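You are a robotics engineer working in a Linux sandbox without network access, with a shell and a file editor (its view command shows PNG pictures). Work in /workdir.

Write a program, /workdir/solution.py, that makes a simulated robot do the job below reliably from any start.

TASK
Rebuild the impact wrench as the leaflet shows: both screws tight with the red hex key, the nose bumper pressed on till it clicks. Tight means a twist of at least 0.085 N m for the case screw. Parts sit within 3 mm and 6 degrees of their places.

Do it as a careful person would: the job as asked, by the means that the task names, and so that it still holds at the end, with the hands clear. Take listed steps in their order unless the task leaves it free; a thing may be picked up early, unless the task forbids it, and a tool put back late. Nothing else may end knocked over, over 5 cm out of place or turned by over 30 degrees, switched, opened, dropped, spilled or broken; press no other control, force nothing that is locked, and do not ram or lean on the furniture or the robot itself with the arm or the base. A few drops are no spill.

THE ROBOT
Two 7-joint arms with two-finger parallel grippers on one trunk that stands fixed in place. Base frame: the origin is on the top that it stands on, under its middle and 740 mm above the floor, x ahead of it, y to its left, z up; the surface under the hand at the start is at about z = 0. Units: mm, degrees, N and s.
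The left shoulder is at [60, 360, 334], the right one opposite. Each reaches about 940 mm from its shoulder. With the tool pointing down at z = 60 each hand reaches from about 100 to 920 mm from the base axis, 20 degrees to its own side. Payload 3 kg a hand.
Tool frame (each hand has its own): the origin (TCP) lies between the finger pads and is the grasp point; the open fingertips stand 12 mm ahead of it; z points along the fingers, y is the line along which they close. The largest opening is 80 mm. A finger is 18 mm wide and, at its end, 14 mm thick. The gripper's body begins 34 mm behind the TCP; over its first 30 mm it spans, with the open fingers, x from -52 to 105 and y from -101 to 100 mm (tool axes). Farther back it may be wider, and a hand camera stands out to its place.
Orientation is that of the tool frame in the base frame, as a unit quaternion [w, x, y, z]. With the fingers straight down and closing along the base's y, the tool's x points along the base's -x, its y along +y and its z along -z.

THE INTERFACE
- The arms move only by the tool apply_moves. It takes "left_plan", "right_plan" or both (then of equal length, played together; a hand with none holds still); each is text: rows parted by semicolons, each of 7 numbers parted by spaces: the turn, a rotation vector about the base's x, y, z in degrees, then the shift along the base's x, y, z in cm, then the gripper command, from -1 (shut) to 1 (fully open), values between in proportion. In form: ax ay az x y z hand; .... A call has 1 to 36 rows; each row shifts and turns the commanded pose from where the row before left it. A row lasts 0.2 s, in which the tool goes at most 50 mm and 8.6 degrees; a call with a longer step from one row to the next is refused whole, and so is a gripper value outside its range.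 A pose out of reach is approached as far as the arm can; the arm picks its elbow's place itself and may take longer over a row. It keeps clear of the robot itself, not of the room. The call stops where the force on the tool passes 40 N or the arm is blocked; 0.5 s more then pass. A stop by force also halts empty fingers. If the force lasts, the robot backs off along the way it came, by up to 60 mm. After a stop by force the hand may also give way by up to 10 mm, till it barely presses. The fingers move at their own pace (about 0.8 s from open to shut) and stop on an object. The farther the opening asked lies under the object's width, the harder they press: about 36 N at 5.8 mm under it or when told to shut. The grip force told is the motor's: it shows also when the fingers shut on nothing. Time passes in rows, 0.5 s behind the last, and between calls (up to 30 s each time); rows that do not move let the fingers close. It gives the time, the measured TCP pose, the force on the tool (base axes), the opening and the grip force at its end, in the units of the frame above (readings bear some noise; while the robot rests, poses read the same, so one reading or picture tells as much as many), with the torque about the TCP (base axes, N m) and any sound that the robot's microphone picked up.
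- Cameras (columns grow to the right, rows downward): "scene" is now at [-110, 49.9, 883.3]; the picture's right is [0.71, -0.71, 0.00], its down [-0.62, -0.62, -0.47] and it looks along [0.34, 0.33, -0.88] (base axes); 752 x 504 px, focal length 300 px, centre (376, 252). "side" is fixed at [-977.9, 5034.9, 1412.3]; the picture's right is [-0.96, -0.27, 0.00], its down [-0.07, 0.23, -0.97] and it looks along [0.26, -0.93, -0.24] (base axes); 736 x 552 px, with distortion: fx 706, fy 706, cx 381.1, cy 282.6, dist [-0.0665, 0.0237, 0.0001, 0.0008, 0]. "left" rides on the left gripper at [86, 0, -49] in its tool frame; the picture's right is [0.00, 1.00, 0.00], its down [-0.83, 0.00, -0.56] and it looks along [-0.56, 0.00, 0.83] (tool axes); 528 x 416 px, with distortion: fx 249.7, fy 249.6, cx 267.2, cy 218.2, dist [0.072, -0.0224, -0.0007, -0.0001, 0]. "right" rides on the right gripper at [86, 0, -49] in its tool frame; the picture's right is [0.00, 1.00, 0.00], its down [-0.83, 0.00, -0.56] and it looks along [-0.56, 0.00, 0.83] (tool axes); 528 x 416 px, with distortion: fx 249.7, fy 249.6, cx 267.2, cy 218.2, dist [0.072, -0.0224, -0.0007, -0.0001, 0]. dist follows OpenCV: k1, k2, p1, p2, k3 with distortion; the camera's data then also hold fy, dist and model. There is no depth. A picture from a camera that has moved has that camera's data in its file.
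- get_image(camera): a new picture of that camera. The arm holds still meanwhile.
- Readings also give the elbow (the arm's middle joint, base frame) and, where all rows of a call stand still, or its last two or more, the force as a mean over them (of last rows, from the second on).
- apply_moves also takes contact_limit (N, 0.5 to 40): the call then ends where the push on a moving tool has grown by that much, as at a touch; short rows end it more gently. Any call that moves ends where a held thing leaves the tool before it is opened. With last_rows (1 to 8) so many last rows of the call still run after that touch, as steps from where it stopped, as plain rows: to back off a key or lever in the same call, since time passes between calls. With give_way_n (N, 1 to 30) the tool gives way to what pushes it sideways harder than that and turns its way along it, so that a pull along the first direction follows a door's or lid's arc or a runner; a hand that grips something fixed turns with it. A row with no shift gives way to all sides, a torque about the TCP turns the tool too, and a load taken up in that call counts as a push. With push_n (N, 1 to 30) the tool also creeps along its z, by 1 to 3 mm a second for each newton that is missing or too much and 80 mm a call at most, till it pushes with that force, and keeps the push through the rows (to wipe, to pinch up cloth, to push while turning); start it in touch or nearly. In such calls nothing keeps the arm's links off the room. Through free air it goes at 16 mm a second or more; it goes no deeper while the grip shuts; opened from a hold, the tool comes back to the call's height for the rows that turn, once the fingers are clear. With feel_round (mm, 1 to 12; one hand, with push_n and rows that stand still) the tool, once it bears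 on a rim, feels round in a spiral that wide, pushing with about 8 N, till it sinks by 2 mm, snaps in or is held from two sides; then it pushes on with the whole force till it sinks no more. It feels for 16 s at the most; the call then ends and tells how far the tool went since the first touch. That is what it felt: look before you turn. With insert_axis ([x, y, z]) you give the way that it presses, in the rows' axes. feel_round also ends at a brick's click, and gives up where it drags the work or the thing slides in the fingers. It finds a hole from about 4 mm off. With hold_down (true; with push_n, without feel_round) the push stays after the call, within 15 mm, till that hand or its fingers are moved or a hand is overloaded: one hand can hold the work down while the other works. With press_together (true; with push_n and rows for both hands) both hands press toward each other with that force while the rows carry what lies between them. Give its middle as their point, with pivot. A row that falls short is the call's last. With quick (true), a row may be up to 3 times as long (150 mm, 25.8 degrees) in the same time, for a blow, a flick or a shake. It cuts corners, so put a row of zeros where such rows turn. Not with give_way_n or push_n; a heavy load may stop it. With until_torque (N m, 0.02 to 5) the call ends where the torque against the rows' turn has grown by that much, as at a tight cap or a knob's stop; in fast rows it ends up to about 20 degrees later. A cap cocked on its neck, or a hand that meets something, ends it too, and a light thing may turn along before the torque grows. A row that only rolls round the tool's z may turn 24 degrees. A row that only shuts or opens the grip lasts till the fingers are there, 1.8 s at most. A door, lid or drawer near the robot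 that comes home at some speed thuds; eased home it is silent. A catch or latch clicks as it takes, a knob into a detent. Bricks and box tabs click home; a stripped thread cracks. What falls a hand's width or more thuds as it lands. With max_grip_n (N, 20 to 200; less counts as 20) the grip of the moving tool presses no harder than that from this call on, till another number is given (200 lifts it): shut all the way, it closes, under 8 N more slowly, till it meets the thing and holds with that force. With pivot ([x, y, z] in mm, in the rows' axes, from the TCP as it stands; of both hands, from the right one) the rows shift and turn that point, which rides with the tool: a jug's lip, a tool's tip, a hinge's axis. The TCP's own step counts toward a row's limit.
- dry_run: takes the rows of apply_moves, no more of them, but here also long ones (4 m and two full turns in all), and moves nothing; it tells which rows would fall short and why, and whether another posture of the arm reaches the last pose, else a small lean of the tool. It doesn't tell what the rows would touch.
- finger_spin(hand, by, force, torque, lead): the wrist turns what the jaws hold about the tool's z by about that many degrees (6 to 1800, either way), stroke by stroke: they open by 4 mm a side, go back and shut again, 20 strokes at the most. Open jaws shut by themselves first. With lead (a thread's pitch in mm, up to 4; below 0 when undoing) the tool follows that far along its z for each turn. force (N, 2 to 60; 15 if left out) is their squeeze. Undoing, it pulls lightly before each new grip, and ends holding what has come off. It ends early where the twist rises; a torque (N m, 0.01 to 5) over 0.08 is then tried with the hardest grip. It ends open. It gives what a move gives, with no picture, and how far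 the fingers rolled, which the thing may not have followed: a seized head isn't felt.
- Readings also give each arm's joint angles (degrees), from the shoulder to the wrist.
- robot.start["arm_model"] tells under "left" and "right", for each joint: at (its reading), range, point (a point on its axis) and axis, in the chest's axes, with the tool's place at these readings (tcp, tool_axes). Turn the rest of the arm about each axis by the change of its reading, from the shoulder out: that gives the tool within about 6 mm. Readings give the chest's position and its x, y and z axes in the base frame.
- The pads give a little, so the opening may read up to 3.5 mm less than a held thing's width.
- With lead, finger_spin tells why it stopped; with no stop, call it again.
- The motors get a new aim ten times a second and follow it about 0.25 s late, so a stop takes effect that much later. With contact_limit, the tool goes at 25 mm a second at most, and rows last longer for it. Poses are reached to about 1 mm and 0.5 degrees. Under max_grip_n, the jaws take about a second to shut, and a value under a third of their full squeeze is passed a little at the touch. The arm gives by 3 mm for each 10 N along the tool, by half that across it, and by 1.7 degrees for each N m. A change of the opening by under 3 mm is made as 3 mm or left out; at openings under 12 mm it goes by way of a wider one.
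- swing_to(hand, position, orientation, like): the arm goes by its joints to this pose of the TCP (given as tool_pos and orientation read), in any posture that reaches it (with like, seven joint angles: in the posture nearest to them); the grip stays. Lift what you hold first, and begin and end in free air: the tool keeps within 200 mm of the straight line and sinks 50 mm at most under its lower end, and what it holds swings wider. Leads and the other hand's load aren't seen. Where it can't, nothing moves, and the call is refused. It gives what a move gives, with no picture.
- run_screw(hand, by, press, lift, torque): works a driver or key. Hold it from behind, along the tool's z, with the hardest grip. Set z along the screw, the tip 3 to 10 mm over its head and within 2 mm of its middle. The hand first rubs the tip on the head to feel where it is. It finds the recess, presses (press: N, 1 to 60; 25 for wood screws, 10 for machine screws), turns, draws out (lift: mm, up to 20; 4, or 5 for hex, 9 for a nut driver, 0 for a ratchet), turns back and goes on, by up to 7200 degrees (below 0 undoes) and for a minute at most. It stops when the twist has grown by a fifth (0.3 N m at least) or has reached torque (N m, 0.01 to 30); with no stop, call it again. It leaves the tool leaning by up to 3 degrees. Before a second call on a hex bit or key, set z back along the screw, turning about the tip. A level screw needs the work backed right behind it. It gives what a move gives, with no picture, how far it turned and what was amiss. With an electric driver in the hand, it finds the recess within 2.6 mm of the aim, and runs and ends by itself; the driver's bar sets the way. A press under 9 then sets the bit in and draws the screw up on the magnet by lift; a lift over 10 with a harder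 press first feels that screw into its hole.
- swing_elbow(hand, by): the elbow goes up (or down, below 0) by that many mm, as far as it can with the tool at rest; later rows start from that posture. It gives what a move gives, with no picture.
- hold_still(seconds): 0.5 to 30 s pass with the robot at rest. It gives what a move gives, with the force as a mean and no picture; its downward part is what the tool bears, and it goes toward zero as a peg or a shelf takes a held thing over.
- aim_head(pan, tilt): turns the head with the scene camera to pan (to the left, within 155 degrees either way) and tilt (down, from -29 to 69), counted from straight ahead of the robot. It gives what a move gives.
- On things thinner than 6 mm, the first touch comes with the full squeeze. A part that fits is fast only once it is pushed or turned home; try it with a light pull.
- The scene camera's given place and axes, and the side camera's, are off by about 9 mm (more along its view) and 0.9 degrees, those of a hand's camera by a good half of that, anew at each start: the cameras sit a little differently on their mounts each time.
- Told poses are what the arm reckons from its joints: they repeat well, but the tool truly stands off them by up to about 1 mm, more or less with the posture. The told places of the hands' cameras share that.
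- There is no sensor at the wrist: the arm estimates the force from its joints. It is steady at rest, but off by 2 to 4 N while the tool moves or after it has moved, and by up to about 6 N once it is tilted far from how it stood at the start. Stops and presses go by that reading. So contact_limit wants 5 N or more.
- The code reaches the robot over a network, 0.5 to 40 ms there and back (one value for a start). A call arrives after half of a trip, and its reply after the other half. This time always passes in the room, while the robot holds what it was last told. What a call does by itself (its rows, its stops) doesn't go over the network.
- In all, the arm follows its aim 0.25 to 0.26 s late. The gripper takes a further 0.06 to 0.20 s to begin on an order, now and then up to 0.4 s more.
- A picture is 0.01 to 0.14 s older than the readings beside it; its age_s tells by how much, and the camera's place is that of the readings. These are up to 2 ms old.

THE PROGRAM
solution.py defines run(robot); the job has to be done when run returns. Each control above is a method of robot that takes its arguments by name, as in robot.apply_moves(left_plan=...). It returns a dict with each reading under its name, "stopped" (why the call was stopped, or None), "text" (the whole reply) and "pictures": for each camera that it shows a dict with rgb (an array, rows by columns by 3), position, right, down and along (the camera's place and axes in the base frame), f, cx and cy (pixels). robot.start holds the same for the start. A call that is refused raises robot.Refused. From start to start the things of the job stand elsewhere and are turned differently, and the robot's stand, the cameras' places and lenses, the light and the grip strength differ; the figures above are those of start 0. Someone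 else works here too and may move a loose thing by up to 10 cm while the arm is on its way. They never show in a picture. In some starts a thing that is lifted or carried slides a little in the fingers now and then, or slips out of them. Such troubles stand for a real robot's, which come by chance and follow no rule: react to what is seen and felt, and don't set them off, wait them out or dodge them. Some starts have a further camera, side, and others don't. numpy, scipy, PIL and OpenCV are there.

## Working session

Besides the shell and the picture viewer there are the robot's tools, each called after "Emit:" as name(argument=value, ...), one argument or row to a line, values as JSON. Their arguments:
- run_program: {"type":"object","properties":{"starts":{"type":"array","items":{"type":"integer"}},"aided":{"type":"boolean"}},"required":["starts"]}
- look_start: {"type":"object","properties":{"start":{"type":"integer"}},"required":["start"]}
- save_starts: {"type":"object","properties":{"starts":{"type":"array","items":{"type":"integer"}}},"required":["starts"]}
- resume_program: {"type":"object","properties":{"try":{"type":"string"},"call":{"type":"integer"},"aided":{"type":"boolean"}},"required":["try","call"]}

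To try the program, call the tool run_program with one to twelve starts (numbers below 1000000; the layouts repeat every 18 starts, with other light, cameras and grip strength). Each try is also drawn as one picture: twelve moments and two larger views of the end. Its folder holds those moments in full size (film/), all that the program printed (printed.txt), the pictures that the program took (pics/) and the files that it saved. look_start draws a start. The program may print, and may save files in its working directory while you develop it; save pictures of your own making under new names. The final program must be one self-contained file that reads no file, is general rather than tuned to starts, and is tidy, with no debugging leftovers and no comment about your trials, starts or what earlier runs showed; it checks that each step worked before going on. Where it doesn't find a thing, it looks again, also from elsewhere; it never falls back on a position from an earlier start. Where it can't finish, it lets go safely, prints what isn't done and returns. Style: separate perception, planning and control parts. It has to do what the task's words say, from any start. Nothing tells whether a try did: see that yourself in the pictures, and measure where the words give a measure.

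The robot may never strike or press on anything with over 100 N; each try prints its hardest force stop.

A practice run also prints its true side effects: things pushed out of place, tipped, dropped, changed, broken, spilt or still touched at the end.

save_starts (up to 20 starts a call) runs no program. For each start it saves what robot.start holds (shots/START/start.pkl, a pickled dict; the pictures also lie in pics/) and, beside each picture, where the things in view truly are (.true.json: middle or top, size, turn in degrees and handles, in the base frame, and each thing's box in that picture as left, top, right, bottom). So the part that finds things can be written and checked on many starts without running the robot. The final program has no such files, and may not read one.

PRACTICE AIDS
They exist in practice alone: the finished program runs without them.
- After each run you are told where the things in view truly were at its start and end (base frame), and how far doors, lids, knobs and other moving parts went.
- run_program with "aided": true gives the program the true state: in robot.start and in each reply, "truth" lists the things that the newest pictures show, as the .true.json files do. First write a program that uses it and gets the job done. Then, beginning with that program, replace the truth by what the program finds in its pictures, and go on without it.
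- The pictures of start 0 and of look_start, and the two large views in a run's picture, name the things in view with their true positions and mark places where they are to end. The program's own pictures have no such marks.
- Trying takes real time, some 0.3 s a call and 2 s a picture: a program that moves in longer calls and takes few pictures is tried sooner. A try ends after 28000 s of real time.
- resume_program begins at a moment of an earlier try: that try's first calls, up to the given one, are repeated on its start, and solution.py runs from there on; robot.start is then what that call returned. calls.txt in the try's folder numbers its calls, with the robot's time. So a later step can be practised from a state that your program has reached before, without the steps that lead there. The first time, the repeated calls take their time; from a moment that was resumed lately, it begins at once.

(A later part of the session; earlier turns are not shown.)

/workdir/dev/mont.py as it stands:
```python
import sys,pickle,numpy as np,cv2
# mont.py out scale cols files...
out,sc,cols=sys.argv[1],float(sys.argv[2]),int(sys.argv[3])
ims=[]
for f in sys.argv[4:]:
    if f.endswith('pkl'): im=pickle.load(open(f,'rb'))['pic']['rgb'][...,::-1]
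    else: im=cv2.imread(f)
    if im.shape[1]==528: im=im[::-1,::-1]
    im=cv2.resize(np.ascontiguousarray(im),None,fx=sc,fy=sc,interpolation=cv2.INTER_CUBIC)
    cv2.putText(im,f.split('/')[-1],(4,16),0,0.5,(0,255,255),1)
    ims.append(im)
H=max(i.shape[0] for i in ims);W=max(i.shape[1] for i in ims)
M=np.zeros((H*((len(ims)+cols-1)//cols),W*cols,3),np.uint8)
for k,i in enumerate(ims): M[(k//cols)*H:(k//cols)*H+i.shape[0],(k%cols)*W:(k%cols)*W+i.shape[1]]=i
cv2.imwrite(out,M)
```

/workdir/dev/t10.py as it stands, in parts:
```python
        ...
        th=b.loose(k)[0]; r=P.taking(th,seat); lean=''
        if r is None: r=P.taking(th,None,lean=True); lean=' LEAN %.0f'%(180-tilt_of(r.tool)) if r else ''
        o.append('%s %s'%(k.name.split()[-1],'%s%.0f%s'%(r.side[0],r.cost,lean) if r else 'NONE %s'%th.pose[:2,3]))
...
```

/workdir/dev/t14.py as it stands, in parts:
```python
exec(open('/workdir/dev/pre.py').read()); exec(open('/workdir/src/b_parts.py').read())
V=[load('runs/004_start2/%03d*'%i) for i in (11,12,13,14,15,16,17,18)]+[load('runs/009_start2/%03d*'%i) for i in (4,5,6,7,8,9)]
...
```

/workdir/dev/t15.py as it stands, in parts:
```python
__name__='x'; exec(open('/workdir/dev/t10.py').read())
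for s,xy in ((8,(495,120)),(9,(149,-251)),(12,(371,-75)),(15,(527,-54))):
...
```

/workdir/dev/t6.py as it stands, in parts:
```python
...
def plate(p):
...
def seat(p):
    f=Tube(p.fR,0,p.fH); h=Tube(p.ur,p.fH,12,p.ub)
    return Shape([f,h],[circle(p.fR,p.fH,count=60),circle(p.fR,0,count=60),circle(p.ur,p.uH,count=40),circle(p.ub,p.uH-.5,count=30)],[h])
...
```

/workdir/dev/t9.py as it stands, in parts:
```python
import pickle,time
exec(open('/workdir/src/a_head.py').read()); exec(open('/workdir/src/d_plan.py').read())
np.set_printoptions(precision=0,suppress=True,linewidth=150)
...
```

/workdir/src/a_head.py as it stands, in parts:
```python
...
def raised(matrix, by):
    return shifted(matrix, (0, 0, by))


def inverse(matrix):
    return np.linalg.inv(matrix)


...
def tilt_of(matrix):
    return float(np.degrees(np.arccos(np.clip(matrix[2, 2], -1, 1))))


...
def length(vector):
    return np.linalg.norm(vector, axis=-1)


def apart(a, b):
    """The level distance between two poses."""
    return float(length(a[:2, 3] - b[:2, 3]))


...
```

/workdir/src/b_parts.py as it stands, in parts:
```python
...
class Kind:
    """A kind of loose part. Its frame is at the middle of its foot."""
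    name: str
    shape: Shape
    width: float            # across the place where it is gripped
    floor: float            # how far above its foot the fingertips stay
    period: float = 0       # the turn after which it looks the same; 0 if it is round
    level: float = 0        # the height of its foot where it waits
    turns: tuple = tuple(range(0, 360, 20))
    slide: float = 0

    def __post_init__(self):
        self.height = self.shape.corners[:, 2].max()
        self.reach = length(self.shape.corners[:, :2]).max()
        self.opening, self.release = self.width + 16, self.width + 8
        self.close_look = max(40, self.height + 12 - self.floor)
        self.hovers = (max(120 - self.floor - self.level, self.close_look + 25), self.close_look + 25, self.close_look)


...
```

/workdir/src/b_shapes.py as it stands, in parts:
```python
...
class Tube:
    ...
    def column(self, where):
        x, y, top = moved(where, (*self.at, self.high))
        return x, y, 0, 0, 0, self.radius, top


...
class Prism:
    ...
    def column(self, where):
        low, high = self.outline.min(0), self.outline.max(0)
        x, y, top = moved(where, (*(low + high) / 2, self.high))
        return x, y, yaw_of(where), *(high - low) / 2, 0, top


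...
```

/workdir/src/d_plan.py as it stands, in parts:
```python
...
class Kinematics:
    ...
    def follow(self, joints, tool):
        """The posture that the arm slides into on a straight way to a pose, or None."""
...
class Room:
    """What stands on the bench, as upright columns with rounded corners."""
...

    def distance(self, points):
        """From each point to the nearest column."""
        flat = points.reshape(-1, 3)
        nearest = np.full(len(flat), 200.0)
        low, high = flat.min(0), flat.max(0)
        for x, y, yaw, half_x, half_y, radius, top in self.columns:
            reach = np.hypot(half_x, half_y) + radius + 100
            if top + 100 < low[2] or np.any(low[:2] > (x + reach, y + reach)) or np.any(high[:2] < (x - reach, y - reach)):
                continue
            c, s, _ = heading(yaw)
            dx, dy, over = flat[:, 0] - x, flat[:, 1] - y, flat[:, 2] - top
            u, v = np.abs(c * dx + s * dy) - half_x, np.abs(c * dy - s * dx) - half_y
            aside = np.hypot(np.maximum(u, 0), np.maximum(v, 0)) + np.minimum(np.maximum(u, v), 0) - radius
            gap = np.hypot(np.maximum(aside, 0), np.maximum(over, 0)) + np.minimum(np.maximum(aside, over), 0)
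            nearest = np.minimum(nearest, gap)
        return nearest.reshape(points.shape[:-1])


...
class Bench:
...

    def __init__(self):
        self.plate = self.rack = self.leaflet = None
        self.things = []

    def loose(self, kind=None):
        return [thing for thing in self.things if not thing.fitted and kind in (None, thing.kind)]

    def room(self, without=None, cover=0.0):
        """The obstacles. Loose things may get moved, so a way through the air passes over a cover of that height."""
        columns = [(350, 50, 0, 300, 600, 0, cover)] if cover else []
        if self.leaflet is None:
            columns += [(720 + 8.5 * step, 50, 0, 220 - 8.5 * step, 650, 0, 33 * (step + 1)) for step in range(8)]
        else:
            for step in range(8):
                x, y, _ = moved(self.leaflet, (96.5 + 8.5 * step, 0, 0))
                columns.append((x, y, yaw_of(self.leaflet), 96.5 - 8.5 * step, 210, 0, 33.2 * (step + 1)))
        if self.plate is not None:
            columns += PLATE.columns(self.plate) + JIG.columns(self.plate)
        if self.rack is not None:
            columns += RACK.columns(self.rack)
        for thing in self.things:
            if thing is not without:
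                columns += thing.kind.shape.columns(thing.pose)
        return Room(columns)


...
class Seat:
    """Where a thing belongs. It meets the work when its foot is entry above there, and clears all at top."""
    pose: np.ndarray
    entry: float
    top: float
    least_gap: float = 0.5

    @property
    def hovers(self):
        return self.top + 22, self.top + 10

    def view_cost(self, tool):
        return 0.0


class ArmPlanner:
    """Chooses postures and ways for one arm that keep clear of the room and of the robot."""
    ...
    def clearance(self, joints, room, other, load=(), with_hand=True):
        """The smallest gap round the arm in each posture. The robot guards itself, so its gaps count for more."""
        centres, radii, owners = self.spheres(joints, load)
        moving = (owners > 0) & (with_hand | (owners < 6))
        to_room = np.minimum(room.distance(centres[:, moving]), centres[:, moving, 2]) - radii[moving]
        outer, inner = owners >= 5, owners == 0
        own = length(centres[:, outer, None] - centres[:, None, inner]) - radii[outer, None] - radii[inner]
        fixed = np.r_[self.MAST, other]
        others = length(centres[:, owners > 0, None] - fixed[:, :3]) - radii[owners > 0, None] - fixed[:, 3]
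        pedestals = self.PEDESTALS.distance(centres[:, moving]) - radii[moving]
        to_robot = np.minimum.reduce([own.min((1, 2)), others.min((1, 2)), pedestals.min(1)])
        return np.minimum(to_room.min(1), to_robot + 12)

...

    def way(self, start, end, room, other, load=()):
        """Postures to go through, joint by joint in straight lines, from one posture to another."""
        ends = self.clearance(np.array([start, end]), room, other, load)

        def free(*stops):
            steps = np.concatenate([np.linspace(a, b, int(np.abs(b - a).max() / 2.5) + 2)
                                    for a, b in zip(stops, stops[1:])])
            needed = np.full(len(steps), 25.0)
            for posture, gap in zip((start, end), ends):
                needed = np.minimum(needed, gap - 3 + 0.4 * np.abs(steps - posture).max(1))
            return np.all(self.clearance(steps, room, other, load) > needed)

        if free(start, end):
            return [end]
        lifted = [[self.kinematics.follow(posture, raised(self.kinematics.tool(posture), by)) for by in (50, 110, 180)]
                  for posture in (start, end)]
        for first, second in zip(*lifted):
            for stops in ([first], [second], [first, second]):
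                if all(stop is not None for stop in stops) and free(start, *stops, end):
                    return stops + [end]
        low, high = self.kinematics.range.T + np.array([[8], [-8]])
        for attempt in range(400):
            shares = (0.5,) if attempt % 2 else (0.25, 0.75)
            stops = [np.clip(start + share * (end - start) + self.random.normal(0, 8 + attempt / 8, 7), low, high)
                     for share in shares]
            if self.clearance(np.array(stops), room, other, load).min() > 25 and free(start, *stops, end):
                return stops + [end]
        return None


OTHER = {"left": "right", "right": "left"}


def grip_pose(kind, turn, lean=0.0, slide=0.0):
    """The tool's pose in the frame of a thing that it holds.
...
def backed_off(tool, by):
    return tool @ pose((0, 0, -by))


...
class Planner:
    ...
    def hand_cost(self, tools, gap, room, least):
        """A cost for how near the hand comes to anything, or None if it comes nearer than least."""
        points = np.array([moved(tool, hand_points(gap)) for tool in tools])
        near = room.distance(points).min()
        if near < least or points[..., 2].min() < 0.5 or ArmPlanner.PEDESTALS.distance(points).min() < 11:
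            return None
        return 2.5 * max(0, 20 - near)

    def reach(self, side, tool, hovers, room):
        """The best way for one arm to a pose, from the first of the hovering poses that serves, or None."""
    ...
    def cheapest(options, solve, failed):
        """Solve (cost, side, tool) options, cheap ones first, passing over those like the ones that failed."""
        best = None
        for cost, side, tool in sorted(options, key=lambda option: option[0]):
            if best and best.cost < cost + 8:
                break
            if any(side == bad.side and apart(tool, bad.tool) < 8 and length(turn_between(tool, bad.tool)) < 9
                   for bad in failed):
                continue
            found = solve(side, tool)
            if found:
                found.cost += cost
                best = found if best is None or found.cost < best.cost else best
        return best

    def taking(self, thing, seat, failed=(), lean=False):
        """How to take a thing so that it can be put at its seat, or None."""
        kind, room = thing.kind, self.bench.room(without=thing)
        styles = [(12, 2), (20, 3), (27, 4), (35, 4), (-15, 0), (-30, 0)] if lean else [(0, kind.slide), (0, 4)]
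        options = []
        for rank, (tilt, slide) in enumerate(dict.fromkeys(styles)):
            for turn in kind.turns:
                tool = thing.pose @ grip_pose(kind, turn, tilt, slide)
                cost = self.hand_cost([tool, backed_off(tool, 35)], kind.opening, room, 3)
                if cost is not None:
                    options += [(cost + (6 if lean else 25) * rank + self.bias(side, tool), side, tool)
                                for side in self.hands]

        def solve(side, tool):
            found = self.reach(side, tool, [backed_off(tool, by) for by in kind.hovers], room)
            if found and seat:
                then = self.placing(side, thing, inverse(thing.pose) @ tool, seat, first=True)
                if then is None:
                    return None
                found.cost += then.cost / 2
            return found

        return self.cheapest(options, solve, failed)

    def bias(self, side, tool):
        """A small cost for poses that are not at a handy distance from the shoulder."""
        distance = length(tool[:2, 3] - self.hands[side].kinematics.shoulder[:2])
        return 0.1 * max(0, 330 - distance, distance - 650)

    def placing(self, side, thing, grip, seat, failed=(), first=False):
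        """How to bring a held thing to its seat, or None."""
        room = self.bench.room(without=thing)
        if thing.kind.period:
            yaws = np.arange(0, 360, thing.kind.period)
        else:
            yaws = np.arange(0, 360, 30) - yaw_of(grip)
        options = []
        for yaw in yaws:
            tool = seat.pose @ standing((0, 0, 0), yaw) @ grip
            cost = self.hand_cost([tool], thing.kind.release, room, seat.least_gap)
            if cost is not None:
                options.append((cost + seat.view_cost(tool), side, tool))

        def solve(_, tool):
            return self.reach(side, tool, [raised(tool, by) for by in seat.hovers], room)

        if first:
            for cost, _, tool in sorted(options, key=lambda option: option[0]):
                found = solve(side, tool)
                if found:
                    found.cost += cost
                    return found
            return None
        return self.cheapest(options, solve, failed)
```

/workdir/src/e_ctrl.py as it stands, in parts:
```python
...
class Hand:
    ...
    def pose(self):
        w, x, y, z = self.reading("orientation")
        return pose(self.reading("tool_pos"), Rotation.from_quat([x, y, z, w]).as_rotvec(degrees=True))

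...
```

```bash
cd /workdir && cat runs/010_start2/printed.txt | cut -c1-420 | head -60; cat runs/010_start2/calls.txt | cut -c1-160 | head -50
```

```text
PICK planet gear [488.  207.   13.5]
  best (np.float64(6.030518848683446), 'left', 270, array([ 18.9,  13.7,   0.7, 145.9,  -0.4,  20.4, -70. ]), np.float64(27.09845502265513))
  down [-0.1 -0.4  0.1] [ 0.1 -0.1  0. ] [ 19.3  26.    0.3 143.1  -1.   11.  -69.6]
  settled [0.3 0.  0.3] [0.2 0.  0. ]
  shut time: 19.4 | tool_pos: [488.3, 207.0, 13.9] | orientation: [-0.001, 0.707, 0.707, 0.001] | contact_force: [0.7, -0.7, -1.0] | mean force: [0.68, -0.78, -0.91] | wrist_torque: [-0.08, -0.12, -0.01] | finger_gap: 16.3 | finger_force: 36.2 | joint angles: [19.2, 25.9, 0.3, 143.0, -1.0, 11.1, -69.6]
  up time: 20.7 | tool_pos: [487.6, 206.7, 83.7] | orientation: [-0.001, 0.707, 0.707, 0.0] | contact_force: [1.1, 0.0, -1.2] | wrist_torque: [-0.09, 0.03, -0.12] | finger_gap: 16.3 | finger_force: 36.3 | joint angles: [18.3, 13.6, 1.2, 145.8, -0.9, 20.7, -69.6]
PUT planet gear [298.5   0.   83.5]
  best (np.float64(3.3549619824504173), 'left', 180, array([  60.1,    4.6,   -3.5,  150.6,    0.7,   24.8, -124. ]), np.float64(38.5))
  truth {'name': 'planet gear', 'centre': [299.0, 1.0, 111.0], 'size': [17.0, 17.0, 10.0], 'yaw': 81.0, 'tilt': 0, 'foot_top_z': [106.0, 116.0]} [299.1   1.3 120. ]
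  in [ 0.5 -0.   0.5] time: 30.8 | tool_pos: [299.0, -0.0, 84.0] | orientation: [0.001, 1.0, 0.001, 0.0] | contact_force: [1.5, -0.9, -0.9] | wrist_torque: [0.28, 0.18, -0.13] | finger_gap: 16.3 | finger_force: 36.0 | joint angles: [55.2, 11.2, 1.1, 150.1, -0.4, 18.6, -123.2] | stopped in row 12 (left hand): the force on the tool changed by as much as was asked; the commanded pose now lies on the row's line, as far a
  truth {'name': 'planet gear', 'centre': [299.0, 0.0, 75.0], 'size': [17.0, 17.0, 10.0], 'yaw': 80.0, 'tilt': 0, 'foot_top_z': [70.0, 80.0]}
  truth {'name': 'planet gear', 'centre': [299.0, 0.0, 75.0], 'size': [17.0, 17.0, 10.0], 'yaw': 80.0, 'tilt': 0, 'foot_top_z': [70.0, 80.0]}
PICK planet gear [204.  -68.   13.5]
  best (np.float64(51.73648639611883), 'left', 60, array([120.5,  19.8, -43.6, 144.6,  34.1,  24.6, 107. ]), np.float64(5.92367252920296))
  down [ 0.   0.  -0.8] [0.  0.2 0. ] [109.   31.4 -29.  139.6  51.2  19.1  94.1]
  settled [ 0.3 -0.8  0.2] [ 0.1 -0.4  0. ]
  shut time: 49.3 | tool_pos: [204.3, -68.7, 13.6] | orientation: [0.003, -0.5, 0.866, -0.001] | contact_force: [1.6, 0.3, 0.3] | mean force: [1.54, 0.31, 0.26] | wrist_torque: [-0.11, 0.26, 0.0] | finger_gap: 16.0 | finger_force: 35.5 | joint angles: [109.7, 31.5, -29.5, 139.6, 50.7, 18.9, 94.8]
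  up time: 50.6 | tool_pos: [203.2, -67.8, 83.8] | orientation: [-0.002, -0.5, 0.866, -0.001] | contact_force: [0.3, -0.4, -1.9] | wrist_torque: [0.02, 0.04, -0.09] | finger_gap: 16.0 | finger_force: 36.0 | joint angles: [122.6, 20.3, -45.4, 144.6, 36.3, 25.0, 105.4]
PUT planet gear [278.2  11.7  83.5]
  best (np.float64(8.102504450540346), 'left', 300, array([ 40.7,   2. ,  16.9, 154.4,  -1.5,  23.7,  -1. ]), np.float64(28.65810249763558))
  truth {'name': 'planet gear', 'centre': [299.0, 0.0, 75.0], 'size': [17.0, 17.0, 10.0], 'yaw': 80.0, 'tilt': 0, 'foot_top_z': [70.0, 80.0]} [278.3  11.7 120.1]
  in [-0.1  0.3  4.8] time: 64.1 | tool_pos: [278.2, 12.0, 88.3] | orientation: [0.0, 0.5, 0.866, -0.001] | contact_force: [1.1, 2.0, 1.0] | wrist_torque: [-0.14, 0.15, -0.12] | finger_gap: 16.0 | finger_force: 36.4 | joint angles: [41.3, 8.4, 15.1, 154.0, -6.7, 17.9, 2.7] | stopped in row 10 (left hand): the force on the tool changed by as much as was asked; the commanded pose now lies on the row's line, as far alon
  truth {'name': 'planet gear', 'centre': [278.0, 11.0, 80.0], 'size': [17.0, 17.0, 10.0], 'yaw': 164.0, 'tilt': 0, 'foot_top_z': [75.0, 85.0]}
  feel [-0.4  0.6 -0.4] time: 70.3 | tool_pos: [277.9, 12.3, 83.1] | orientation: [0.002, 0.501, 0.866, -0.001] | contact_force: [0.7, 0.3, 3.1] | mean force: [0.49, 1.52, 8.77] | wrist_torque: [-0.05, 0.05, 0.11] | finger_gap: 16.3 | finger_force: 35.9 | joint angles: [41.5, 9.3, 14.6, 154.1, -8.1, 16.7, 3.7] | the left tool went since the first touch: [-0.1, 0.5, -0.3] | stopped in row 3 (left hand): it sank and be
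  truth {'name': 'planet gear', 'centre': [278.0, 12.0, 75.0], 'size': [17.0, 17.0, 10.0], 'yaw': 164.0, 'tilt': 0, 'foot_top_z': [70.0, 80.0]}
  truth {'name': 'planet gear', 'centre': [278.0, 12.0, 75.0], 'size': [17.0, 17.0, 10.0], 'yaw': 164.0, 'tilt': 0, 'foot_top_z': [70.0, 80.0]}
PICK planet gear [524.  251.   13.5]
  best (np.float64(1.822452891078875), 'left', 0, array([ 11.6,  16.1,   1.5, 141.7,  -1.1,  22.2,  14. ]), np.float64(28.304754864664492))
  down [ 0.3  0.8 -0.1] [-0.3  0.   0.5] [ 11.5  27.8   1.3 139.   -0.8  13.1  13.8]
  settled [ 0.2 -0.5  0.1] [ 0.1  0.1 -0.1]
  shut time: 84.1 | tool_pos: [524.1, 250.5, 13.5] | orientation: [0.004, 0.001, 1.0, 0.002] | contact_force: [-0.6, 1.6, 0.3] | mean force: [-0.63, 1.64, 0.57] | wrist_torque: [-0.19, -0.06, -0.12] | finger_gap: 16.3 | finger_force: 36.1 | joint angles: [12.8, 27.8, 0.2, 139.2, -1.7, 12.7, 14.6]
  up time: 85.5 | tool_pos: [522.9, 251.0, 84.2] | orientation: [-0.001, 0.001, 1.0, -0.003] | contact_force: [-0.1, -1.3, 0.2] | wrist_torque: [0.1, 0.04, -0.13] | finger_gap: 16.3 | finger_force: 35.7 | joint angles: [11.1, 15.9, 1.9, 141.9, -0.3, 22.2, 13.2]
PUT planet gear [278.2 -11.7  83.5]
  best (np.float64(4.494007792379677), 'left', 240, array([ 64.1,   4.5,  -4.4, 150.7,   0.8,  24.8, -61. ]), np.float64(28.647236277689945))
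  truth {'name': 'planet gear', 'centre': [278.0, 12.0, 75.0], 'size': [17.0, 17.0, 10.0], 'yaw': 164.0, 'tilt': 0, 'foot_top_z': [70.0, 80.0]} [277.4 -11.1 121.1]
  in [-0.1  0.3 -0.2] time: 96.2 | tool_pos: [278.1, -11.4, 83.3] | orientation: [0.0, 0.865, 0.501, 0.0] | contact_force: [1.4, 1.4, 1.6] | wrist_torque: [-0.27, 0.26, 0.12] | finger_gap: 16.3 | finger_force: 35.9 | joint angles: [61.8, 11.2, -2.0, 150.2, 1.3, 18.6, -61.2] | stopped in row 13 (left hand): the force on the tool changed by as much as was asked; the commanded pose now lies on the row's line, as far alo
  truth {'name': 'planet gear', 'centre': [278.0, -12.0, 75.0], 'size': [17.0, 17.0, 10.0], 'yaw': -126.0, 'tilt': 0, 'foot_top_z': [70.0, 80.0]}
  truth {'name': 'planet gear', 'centre': [278.0, -12.0, 75.0], 'size': [17.0, 17.0, 10.0], 'yaw': -126.0, 'tilt': 0, 'foot_top_z': [70.0, 80.0]}
PICK ring gear spindle [336. 144.  48.]
  best (np.float64(6.040385636734967), 'left', 240, array([ 37.8,  -5.5,   0.3, 165.2,   0.1,  20.3, -82. ]), np.float64(49.471254821469095))
  down [ 0.   0.3 -0.4] [-0.2 -0.4  0. ] [ 38.3  11.1  -0.2 163.4   0.1   5.1 -82. ]
  settled [-0.1 -1.2  0.8] [-0.3 -0.4 -0.2]
  shut time: 108.7 | tool_pos: [336.0, 143.0, 47.7] | orientation: [0.004, 0.866, 0.5, 0.002] | contact_force: [1.2, -1.0, -1.5] | mean force: [1.53, -0.32, -1.19] | wrist_torque: [0.09, 0.2, 0.03] | finger_gap: 13.9 | finger_force: 35.5 | joint angles: [38.5, 11.2, -0.3, 163.3, 0.0, 5.1, -81.8]
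  up time: 110.0 | tool_pos: [335.3, 144.3, 118.7] | orientation: [-0.003, 0.866, 0.5, 0.0] | contact_force: [2.2, -0.8, -1.9] | wrist_torque: [0.0, 0.26, -0.18] | finger_gap: 13.9 | finger_force: 36.1 | joint angles: [37.9, -5.7, 0.2, 165.1, 0.0, 20.9, -81.9]
PUT ring gear spindle [285.   0. 118.]
  best (np.float64(4.384980941669645), 'left', 210, array([ 73.7,  -2.6, -15.9, 151.6,  -1.4,  30.9, -91. ]), np.float64(61.0))
  truth {'name': 'ring gear spindle', 'centre': [286.0, 0.0, 144.0], 'size': [54.0, 54.0, 68.0], 'yaw': -174.0, 'tilt': 0, 'foot_top_z': [110.0, 178.0]} [284.9  -0.7 157.2]
  in [ 0.1  0.1 -0.7] time: 119.4 | tool_pos: [285.1, 0.1, 117.3] | orientation: [-0.001, 0.966, 0.259, -0.003] | contact_force: [0.8, 1.9, -1.6] | wrist_torque: [-0.39, 0.12, 0.11] | finger_gap: 13.9 | finger_force: 36.1 | joint angles: [70.0, 4.5, -11.6, 151.8, 2.8, 24.0, -94.2] | stopped in row 13 (left hand): the force on the tool changed by as much as was asked; the commanded pose now lies on the row's line, as 
  truth {'name': 'ring gear spindle', 'centre': [286.0, 1.0, 104.0], 'size': [54.0, 54.0, 68.0], 'yaw': -175.0, 'tilt': 0, 'foot_top_z': [70.0, 138.0]}
  truth {'name': 'ring gear spindle', 'centre': [286.0, 0.0, 104.0], 'size': [54.0, 54.0, 68.0], 'yaw': -175.0, 'tilt': 0, 'foot_top_z': [70.0, 138.0]}
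PICK spring seat [157. 127.  17.]
  best (np.float64(35.07486198816521), 'right', 180, array([ 121.7,   23.8,  -39.3,  136.2,   32.2,   28.7, -124. ]), np.float64(32.46070674158662))
  down [ 0.7  0.4 -0.8] [ 0.2  0.1 -0.3] [ 108.    32.7  -23.8  133.    38.7   20.6 -129. ]
  settled [ 0.9 -0.1  0.2] [-0.2 -0.  -0.3]
  shut time: 142.0 | tool_pos: [157.8, 126.9, 17.1] | orientation: [0.002, 1.0, 0.002, 0.0] | contact_force: [0.8, -0.3, -1.0] | mean force: [0.81, -0.48, -1.02] | wrist_torque: [0.04, 0.06, -0.13] | finger_gap: 21.1 | finger_force: 35.9 | joint angles: [108.3, 32.6, -24.3, 133.0, 37.8, 21.1, -128.7]
  up time: 143.3 | tool_pos: [156.9, 125.8, 87.2] | orientation: [0.002, 1.0, -0.003, 0.0] | contact_force: [1.7, 0.4, -0.8] | wrist_torque: [-0.11, 0.19, -0.11] | finger_gap: 21.1 | finger_force: 36.2 | joint angles: [116.8, 22.2, -34.8, 136.7, 27.6, 27.7, -120.6]
PUT spring seat [285.   0. 103.]
  best (np.float64(3.891263166370239), 'right', 180, array([  65.2,   -6.2,   -7.4,  151. ,   -1.4,   35.1, -121. ]), np.float64(30.0))
  truth {'name': 'spring seat', 'centre': [285.0, 0.0, 171.0], 'size': [36.0, 36.0, 12.0], 'yaw': 157.0, 'tilt': 1, 'foot_top_z': [165.0, 177.0]} [285.2   0.1 182. ]
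  in [ 0.7 -0.8  0.7] time: 161.6 | tool_pos: [285.7, -0.8, 103.7] | orientation: [-0.001, 1.0, -0.001, -0.001] | contact_force: [-0.1, -0.7, -0.3] | wrist_torque: [0.11, 0.25, -0.09] | finger_gap: 21.1 | finger_force: 35.6 | joint angles: [63.4, 6.8, -5.3, 151.8, 2.0, 21.3, -123.5] | stopped in row 3 (right hand): the force on the tool changed by as much as was asked; the commanded pose now lies on the row's line, a
1 4.1 s swing_to
2 8.2 s swing_to
3 8.2 s get_image
4 12.6 s swing_to
5 13.3 s apply_moves
6 13.3 s get_image
7 14.7 s apply_moves
8 16.2 s apply_moves
9 16.9 s apply_moves
10 17.6 s apply_moves
11 18.3 s apply_moves
12 19.4 s apply_moves
13 19.4 s get_image
14 20.7 s apply_moves
15 22.7 s swing_to
16 23.4 s apply_moves
17 24.1 s apply_moves
18 24.9 s apply_moves
19 24.9 s get_image
20 25.8 s apply_moves
21 26.5 s apply_moves
22 27.2 s apply_moves
23 27.9 s apply_moves
24 27.9 s get_image
25 30.8 s apply_moves
26 30.8 s get_image
27 31.9 s apply_moves
28 33.0 s apply_moves
29 34.5 s apply_moves
30 34.5 s get_image
31 35.9 s swing_to
32 41.9 s swing_to
33 42.6 s apply_moves
34 42.6 s get_image
35 44.4 s apply_moves
36 45.9 s apply_moves
37 46.6 s apply_moves
38 47.3 s apply_moves
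39 48.0 s apply_moves
40 49.3 s apply_moves
41 49.3 s get_image
42 50.6 s apply_moves
43 51.9 s swing_to
44 55.5 s swing_to
45 56.5 s swing_to
46 57.2 s apply_moves
47 57.9 s apply_moves
48 58.6 s apply_moves
49 58.6 s get_image
50 59.5 s apply_moves
```

```bash
cd /workdir && python3 dev/mont.py m.png 0.52 5 $(for i in 0 1 2 3 4 5 6 7 8 9 10 11 12 13 14 15 16 17; do echo shots/$i/pics/000_scene.png; done)
```

```text
(no output)
```

View /workdir/m.png

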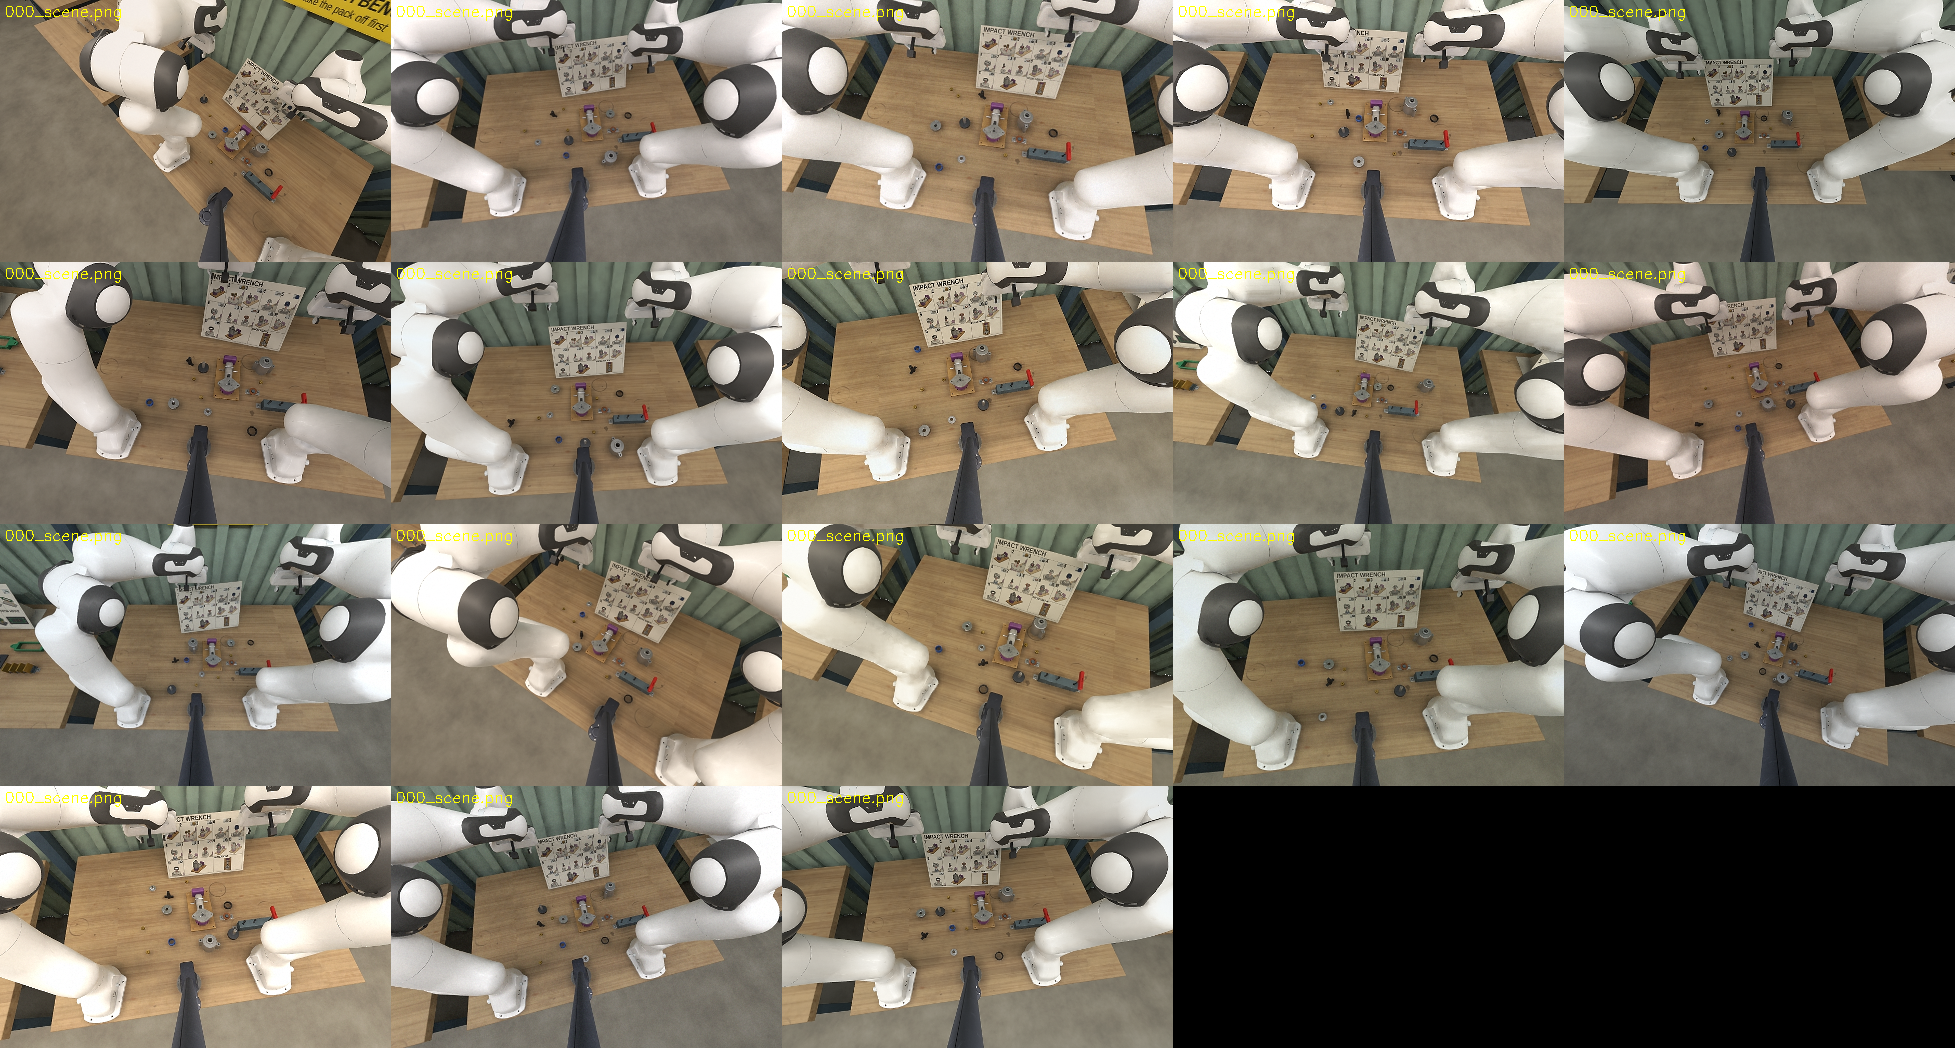

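```bash
cd /workdir && python3 - <<'EOF'
s=open('src/d_plan.py').read()

# ---- way: the real room always counts, the cover only if it can be kept to
a=s.index('    def way(self, start'); b=s.index('OTHER = {')
s=s[:a]+'''    def way(self, start, end, rooms, other, load=(), attempts=300):
        """Postures to go through, joint by joint in straight lines, from one posture to another, or None."""
        ends = [self.clearance(np.array([start, end]), room, other, load) for room in rooms]

        def free(*stops):
            steps = np.concatenate([np.linspace(a, b, int(np.abs(b - a).max() / 2) + 2) for a, b in zip(stops, stops[1:])])
            for room, gaps in zip(rooms, ends):
                needed = np.full(len(steps), 25.0)
                for posture, gap in zip((start, end), gaps):
                    needed = np.minimum(needed, gap - 3 + 0.4 * np.abs(steps - posture).max(1))
                if any(np.any(self.clearance(steps[some], room, other, load) < needed[some])
                       for some in (slice(0, None, 6), slice(None))):
                    return False
            return True

        if free(start, end):
            return [end]
        lifted = [[self.kinematics.follow(posture, raised(self.kinematics.tool(posture), by)) for by in (50, 110, 180)]
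                  for posture in (start, end)]
        for first, second in zip(*lifted):
            for stops in ([first], [second], [first, second]):
                if all(stop is not None for stop in stops) and free(start, *stops, end):
                    return stops + [end]
        low, high = self.kinematics.range.T + np.array([[8], [-8]])
        for attempt in range(attempts):
            shares = (0.5,) if attempt % 2 else (0.25, 0.75)
            stops = [np.clip(start + share * (end - start) + self.random.normal(0, 8 + attempt / 8, 7), low, high)
                     for share in shares]
            if self.clearance(np.array(stops), rooms[-1], other, load).min() > 25 and free(start, *stops, end):
                return stops + [end]
        return None


'''+s[b:]

s=s.replace('''    def room(self, without=None, cover=0.0):
        """The obstacles. Loose things may get moved, so a way through the air passes over a cover of that height."""
        columns = [(350, 50, 0, 300, 600, 0, cover)] if cover else []
''','''    def room(self, *without):
        columns = []
''').replace('            if thing is not without:','            if thing not in without:')
s=s.replace('''    def __init__(self):
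        self.plate = self.rack''','''    # Loose things may get moved, so ways through the air keep above the tallest of them.
    COVER = Room([(350, 50, 0, 300, 600, 0, 92)])

    def __init__(self):
        self.plate = self.rack''')
s=s.replace('room(without=thing)','room(thing)')

a=s.index('    def taking(self'); b=s.index('    def bias(self')
s=s[:a]+'''    def grips(self, thing, room, lean):
        """The (cost, side, tool) options in which a hand fits round a thing."""
        kind, options = thing.kind, []
        styles = [(tilt, 3 * (tilt > 0)) for tilt in LEANS] if lean else [(0, kind.slide), (0, 4)]
        for tilt, slide in dict.fromkeys(styles):
            for turn in kind.turns or range(0, 360, 10 if lean else 15):
                tool = thing.pose @ grip_pose(kind, turn, tilt, slide)
                cost = self.hand_cost([tool, backed_off(tool, 35)], kind.opening, room, 3)
                if cost is not None:
                    cost += 0.6 * abs(tilt) + 25 * (slide != kind.slide and not lean)
                    options += [(cost + self.bias(side, tool), side, tool) for side in self.hands]
        return options

    def taking(self, thing, seat=None, failed=(), without=()):
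        """How to take a thing so that it can be put at its seat, or None. With no seat the fingers may lean."""
        room = self.bench.room(thing, *without)

        def solve(side, tool):
            found = self.reach(side, tool, [backed_off(tool, by) for by in thing.kind.hovers], room)
            if found and seat:
                then = self.placing(side, thing, inverse(thing.pose) @ tool, seat, first=True)
                if then is None:
                    return None
                found.cost += then.cost / 2
            return found

        upright = self.cheapest(self.grips(thing, room, False), solve, failed)
        return upright if upright or seat else self.cheapest(self.grips(thing, room, True), solve, failed)

    def blocker(self, thing, failed):
        """A loose neighbour that can be taken, and without which the thing can be taken too, or None."""
        neighbours = [other for other in self.bench.loose() if other is not thing and not other.kind.level]
        for other in sorted(neighbours, key=lambda other: apart(other.pose, thing.pose)):
            if apart(other.pose, thing.pose) < 200 and self.taking(thing, None, failed, [other]) and self.taking(other):
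                return other
        return None

    def free_places(self, side, thing):
        """Seats on the bare bench with room all round, the handiest first."""
        x, y = np.meshgrid(np.arange(200, 501, 30), np.arange(-450, 551, 30))
        spots = np.c_[x.ravel(), y.ravel(), np.ones(x.size)]
        space = np.minimum(self.bench.room(thing).distance(spots, 200), ArmPlanner.PEDESTALS.distance(spots, 200) - 30)
        costs = [self.bias(side, pose(spot)) + 0.01 * length(spot[:2] - self.bench.plate[:2, 3]) + max(0, 130 - gap)
                 for spot, gap in zip(spots, space)]
        return [Seat(pose((*spots[index, :2], 0)), 6, 100, any_turn=True) for index in np.argsort(costs)[:6]]

'''+s[b:]
s=s.replace('''        if thing.kind.period:
            yaws''','''        if thing.kind.period and not seat.any_turn:
            yaws''')
s=s.replace('''    least_gap: float = 0.5
''','''    least_gap: float = 0.5
    any_turn: bool = False
''')
s=s.replace('''    def distance(self, points):
        """From each point to the nearest column."""
        flat = points.reshape(-1, 3)
        nearest = np.full(len(flat), 200.0)''','''    def distance(self, points, far=60.0):
        """From each point to the nearest column, or far if none is nearer."""
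        flat = points.reshape(-1, 3)
        nearest = np.full(len(flat), float(far))''').replace('+ radius + 100\n            if top + 100 <','+ radius + far\n            if top + far <')
s=s.replace('np.minimum(room.distance(centres[:, moving]), centres','np.minimum(room.distance(centres[:, moving], 110), centres').replace('self.PEDESTALS.distance(centres[:, moving])','self.PEDESTALS.distance(centres[:, moving], 110)')
s=s.replace('OTHER = {"left": "right", "right": "left"}\n','OTHER = {"left": "right", "right": "left"}\nLEANS = (8, 14, 20, 27, 35, -8, -16, -24, -34, -45)\n')
s=s.replace('''        found = solve(side, tool)
                if found:
                    found.cost += cost
                    return found''','''        found = solve(side, tool)
                if found:
                    found.cost += cost
                    return found''')
open('src/d_plan.py','w').write(s)
s=open('src/b_parts.py').read()
s=s.replace('turns: tuple = tuple(range(0, 360, 20))','turns: tuple = ()')
open('src/b_parts.py','w').write(s)
s=open('dev/t10.py').read()
s=s.replace("r=P.taking(th,None,lean=True); lean=' LEAN %.0f'%(180-tilt_of(r.tool)) if r else ''","r=P.taking(th); lean=' LEAN %.0f'%(180-tilt_of(r.tool)) if r else ''\n        if r is None: o.append('BLOCKER %s'%getattr(getattr(P.blocker(th,()),'kind',None),'name',None))")
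open('dev/t10.py','w').write(s)
EOF
python3 dev/t10.py 8 9 12 15 2 5
```

```text
8 35 gear r46 | gear l57 LEAN 16 | gear l36 | spindle r10 | seat l86 | spring r24 LEAN 14 | hammer r41 | anvil r27 | washer r41 | case r30 | screw l36 | screw l42 | key l7 | bumper l36
9 28 gear l33 | spindle l59 LEAN 14 | seat l44 | spring r73 | hammer r20 | anvil r31 LEAN 27 | washer l56 | case l28 | screw l30 | screw l29 LEAN 20 | key r105 | bumper r36
12 25 BLOCKER hammer case | gear NONE [371. -75.] | gear r51 | gear l32 | spindle l12 | seat r31 | spring r41 | hammer r20 | anvil r28 | washer r45 | case l25 | screw l28 | screw l48 | key l16 | bumper r77
15 26 gear r35 | gear l34 LEAN 14 | gear r38 | spindle l22 | seat l31 | spring r32 | hammer r21 | anvil l27 | washer l88 | case l30 | screw l30 | key r105 | bumper l51
2 26 gear l34 | gear r54 | gear l33 | spindle r11 | seat r38 | spring r13 LEAN 8 | hammer r21 | anvil l46 | washer l46 LEAN 8 | case l25 | screw l28 | screw l48 | key l16 | bumper l38
5 22 gear l55 LEAN 20 | gear l33 | gear l41 | spindle l11 | seat r38 | spring r36 | hammer r21 | anvil l26 | washer l77 | case r28 | screw l30 | screw l29 LEAN 20 | key r105 | bumper l33 LEAN 20
```

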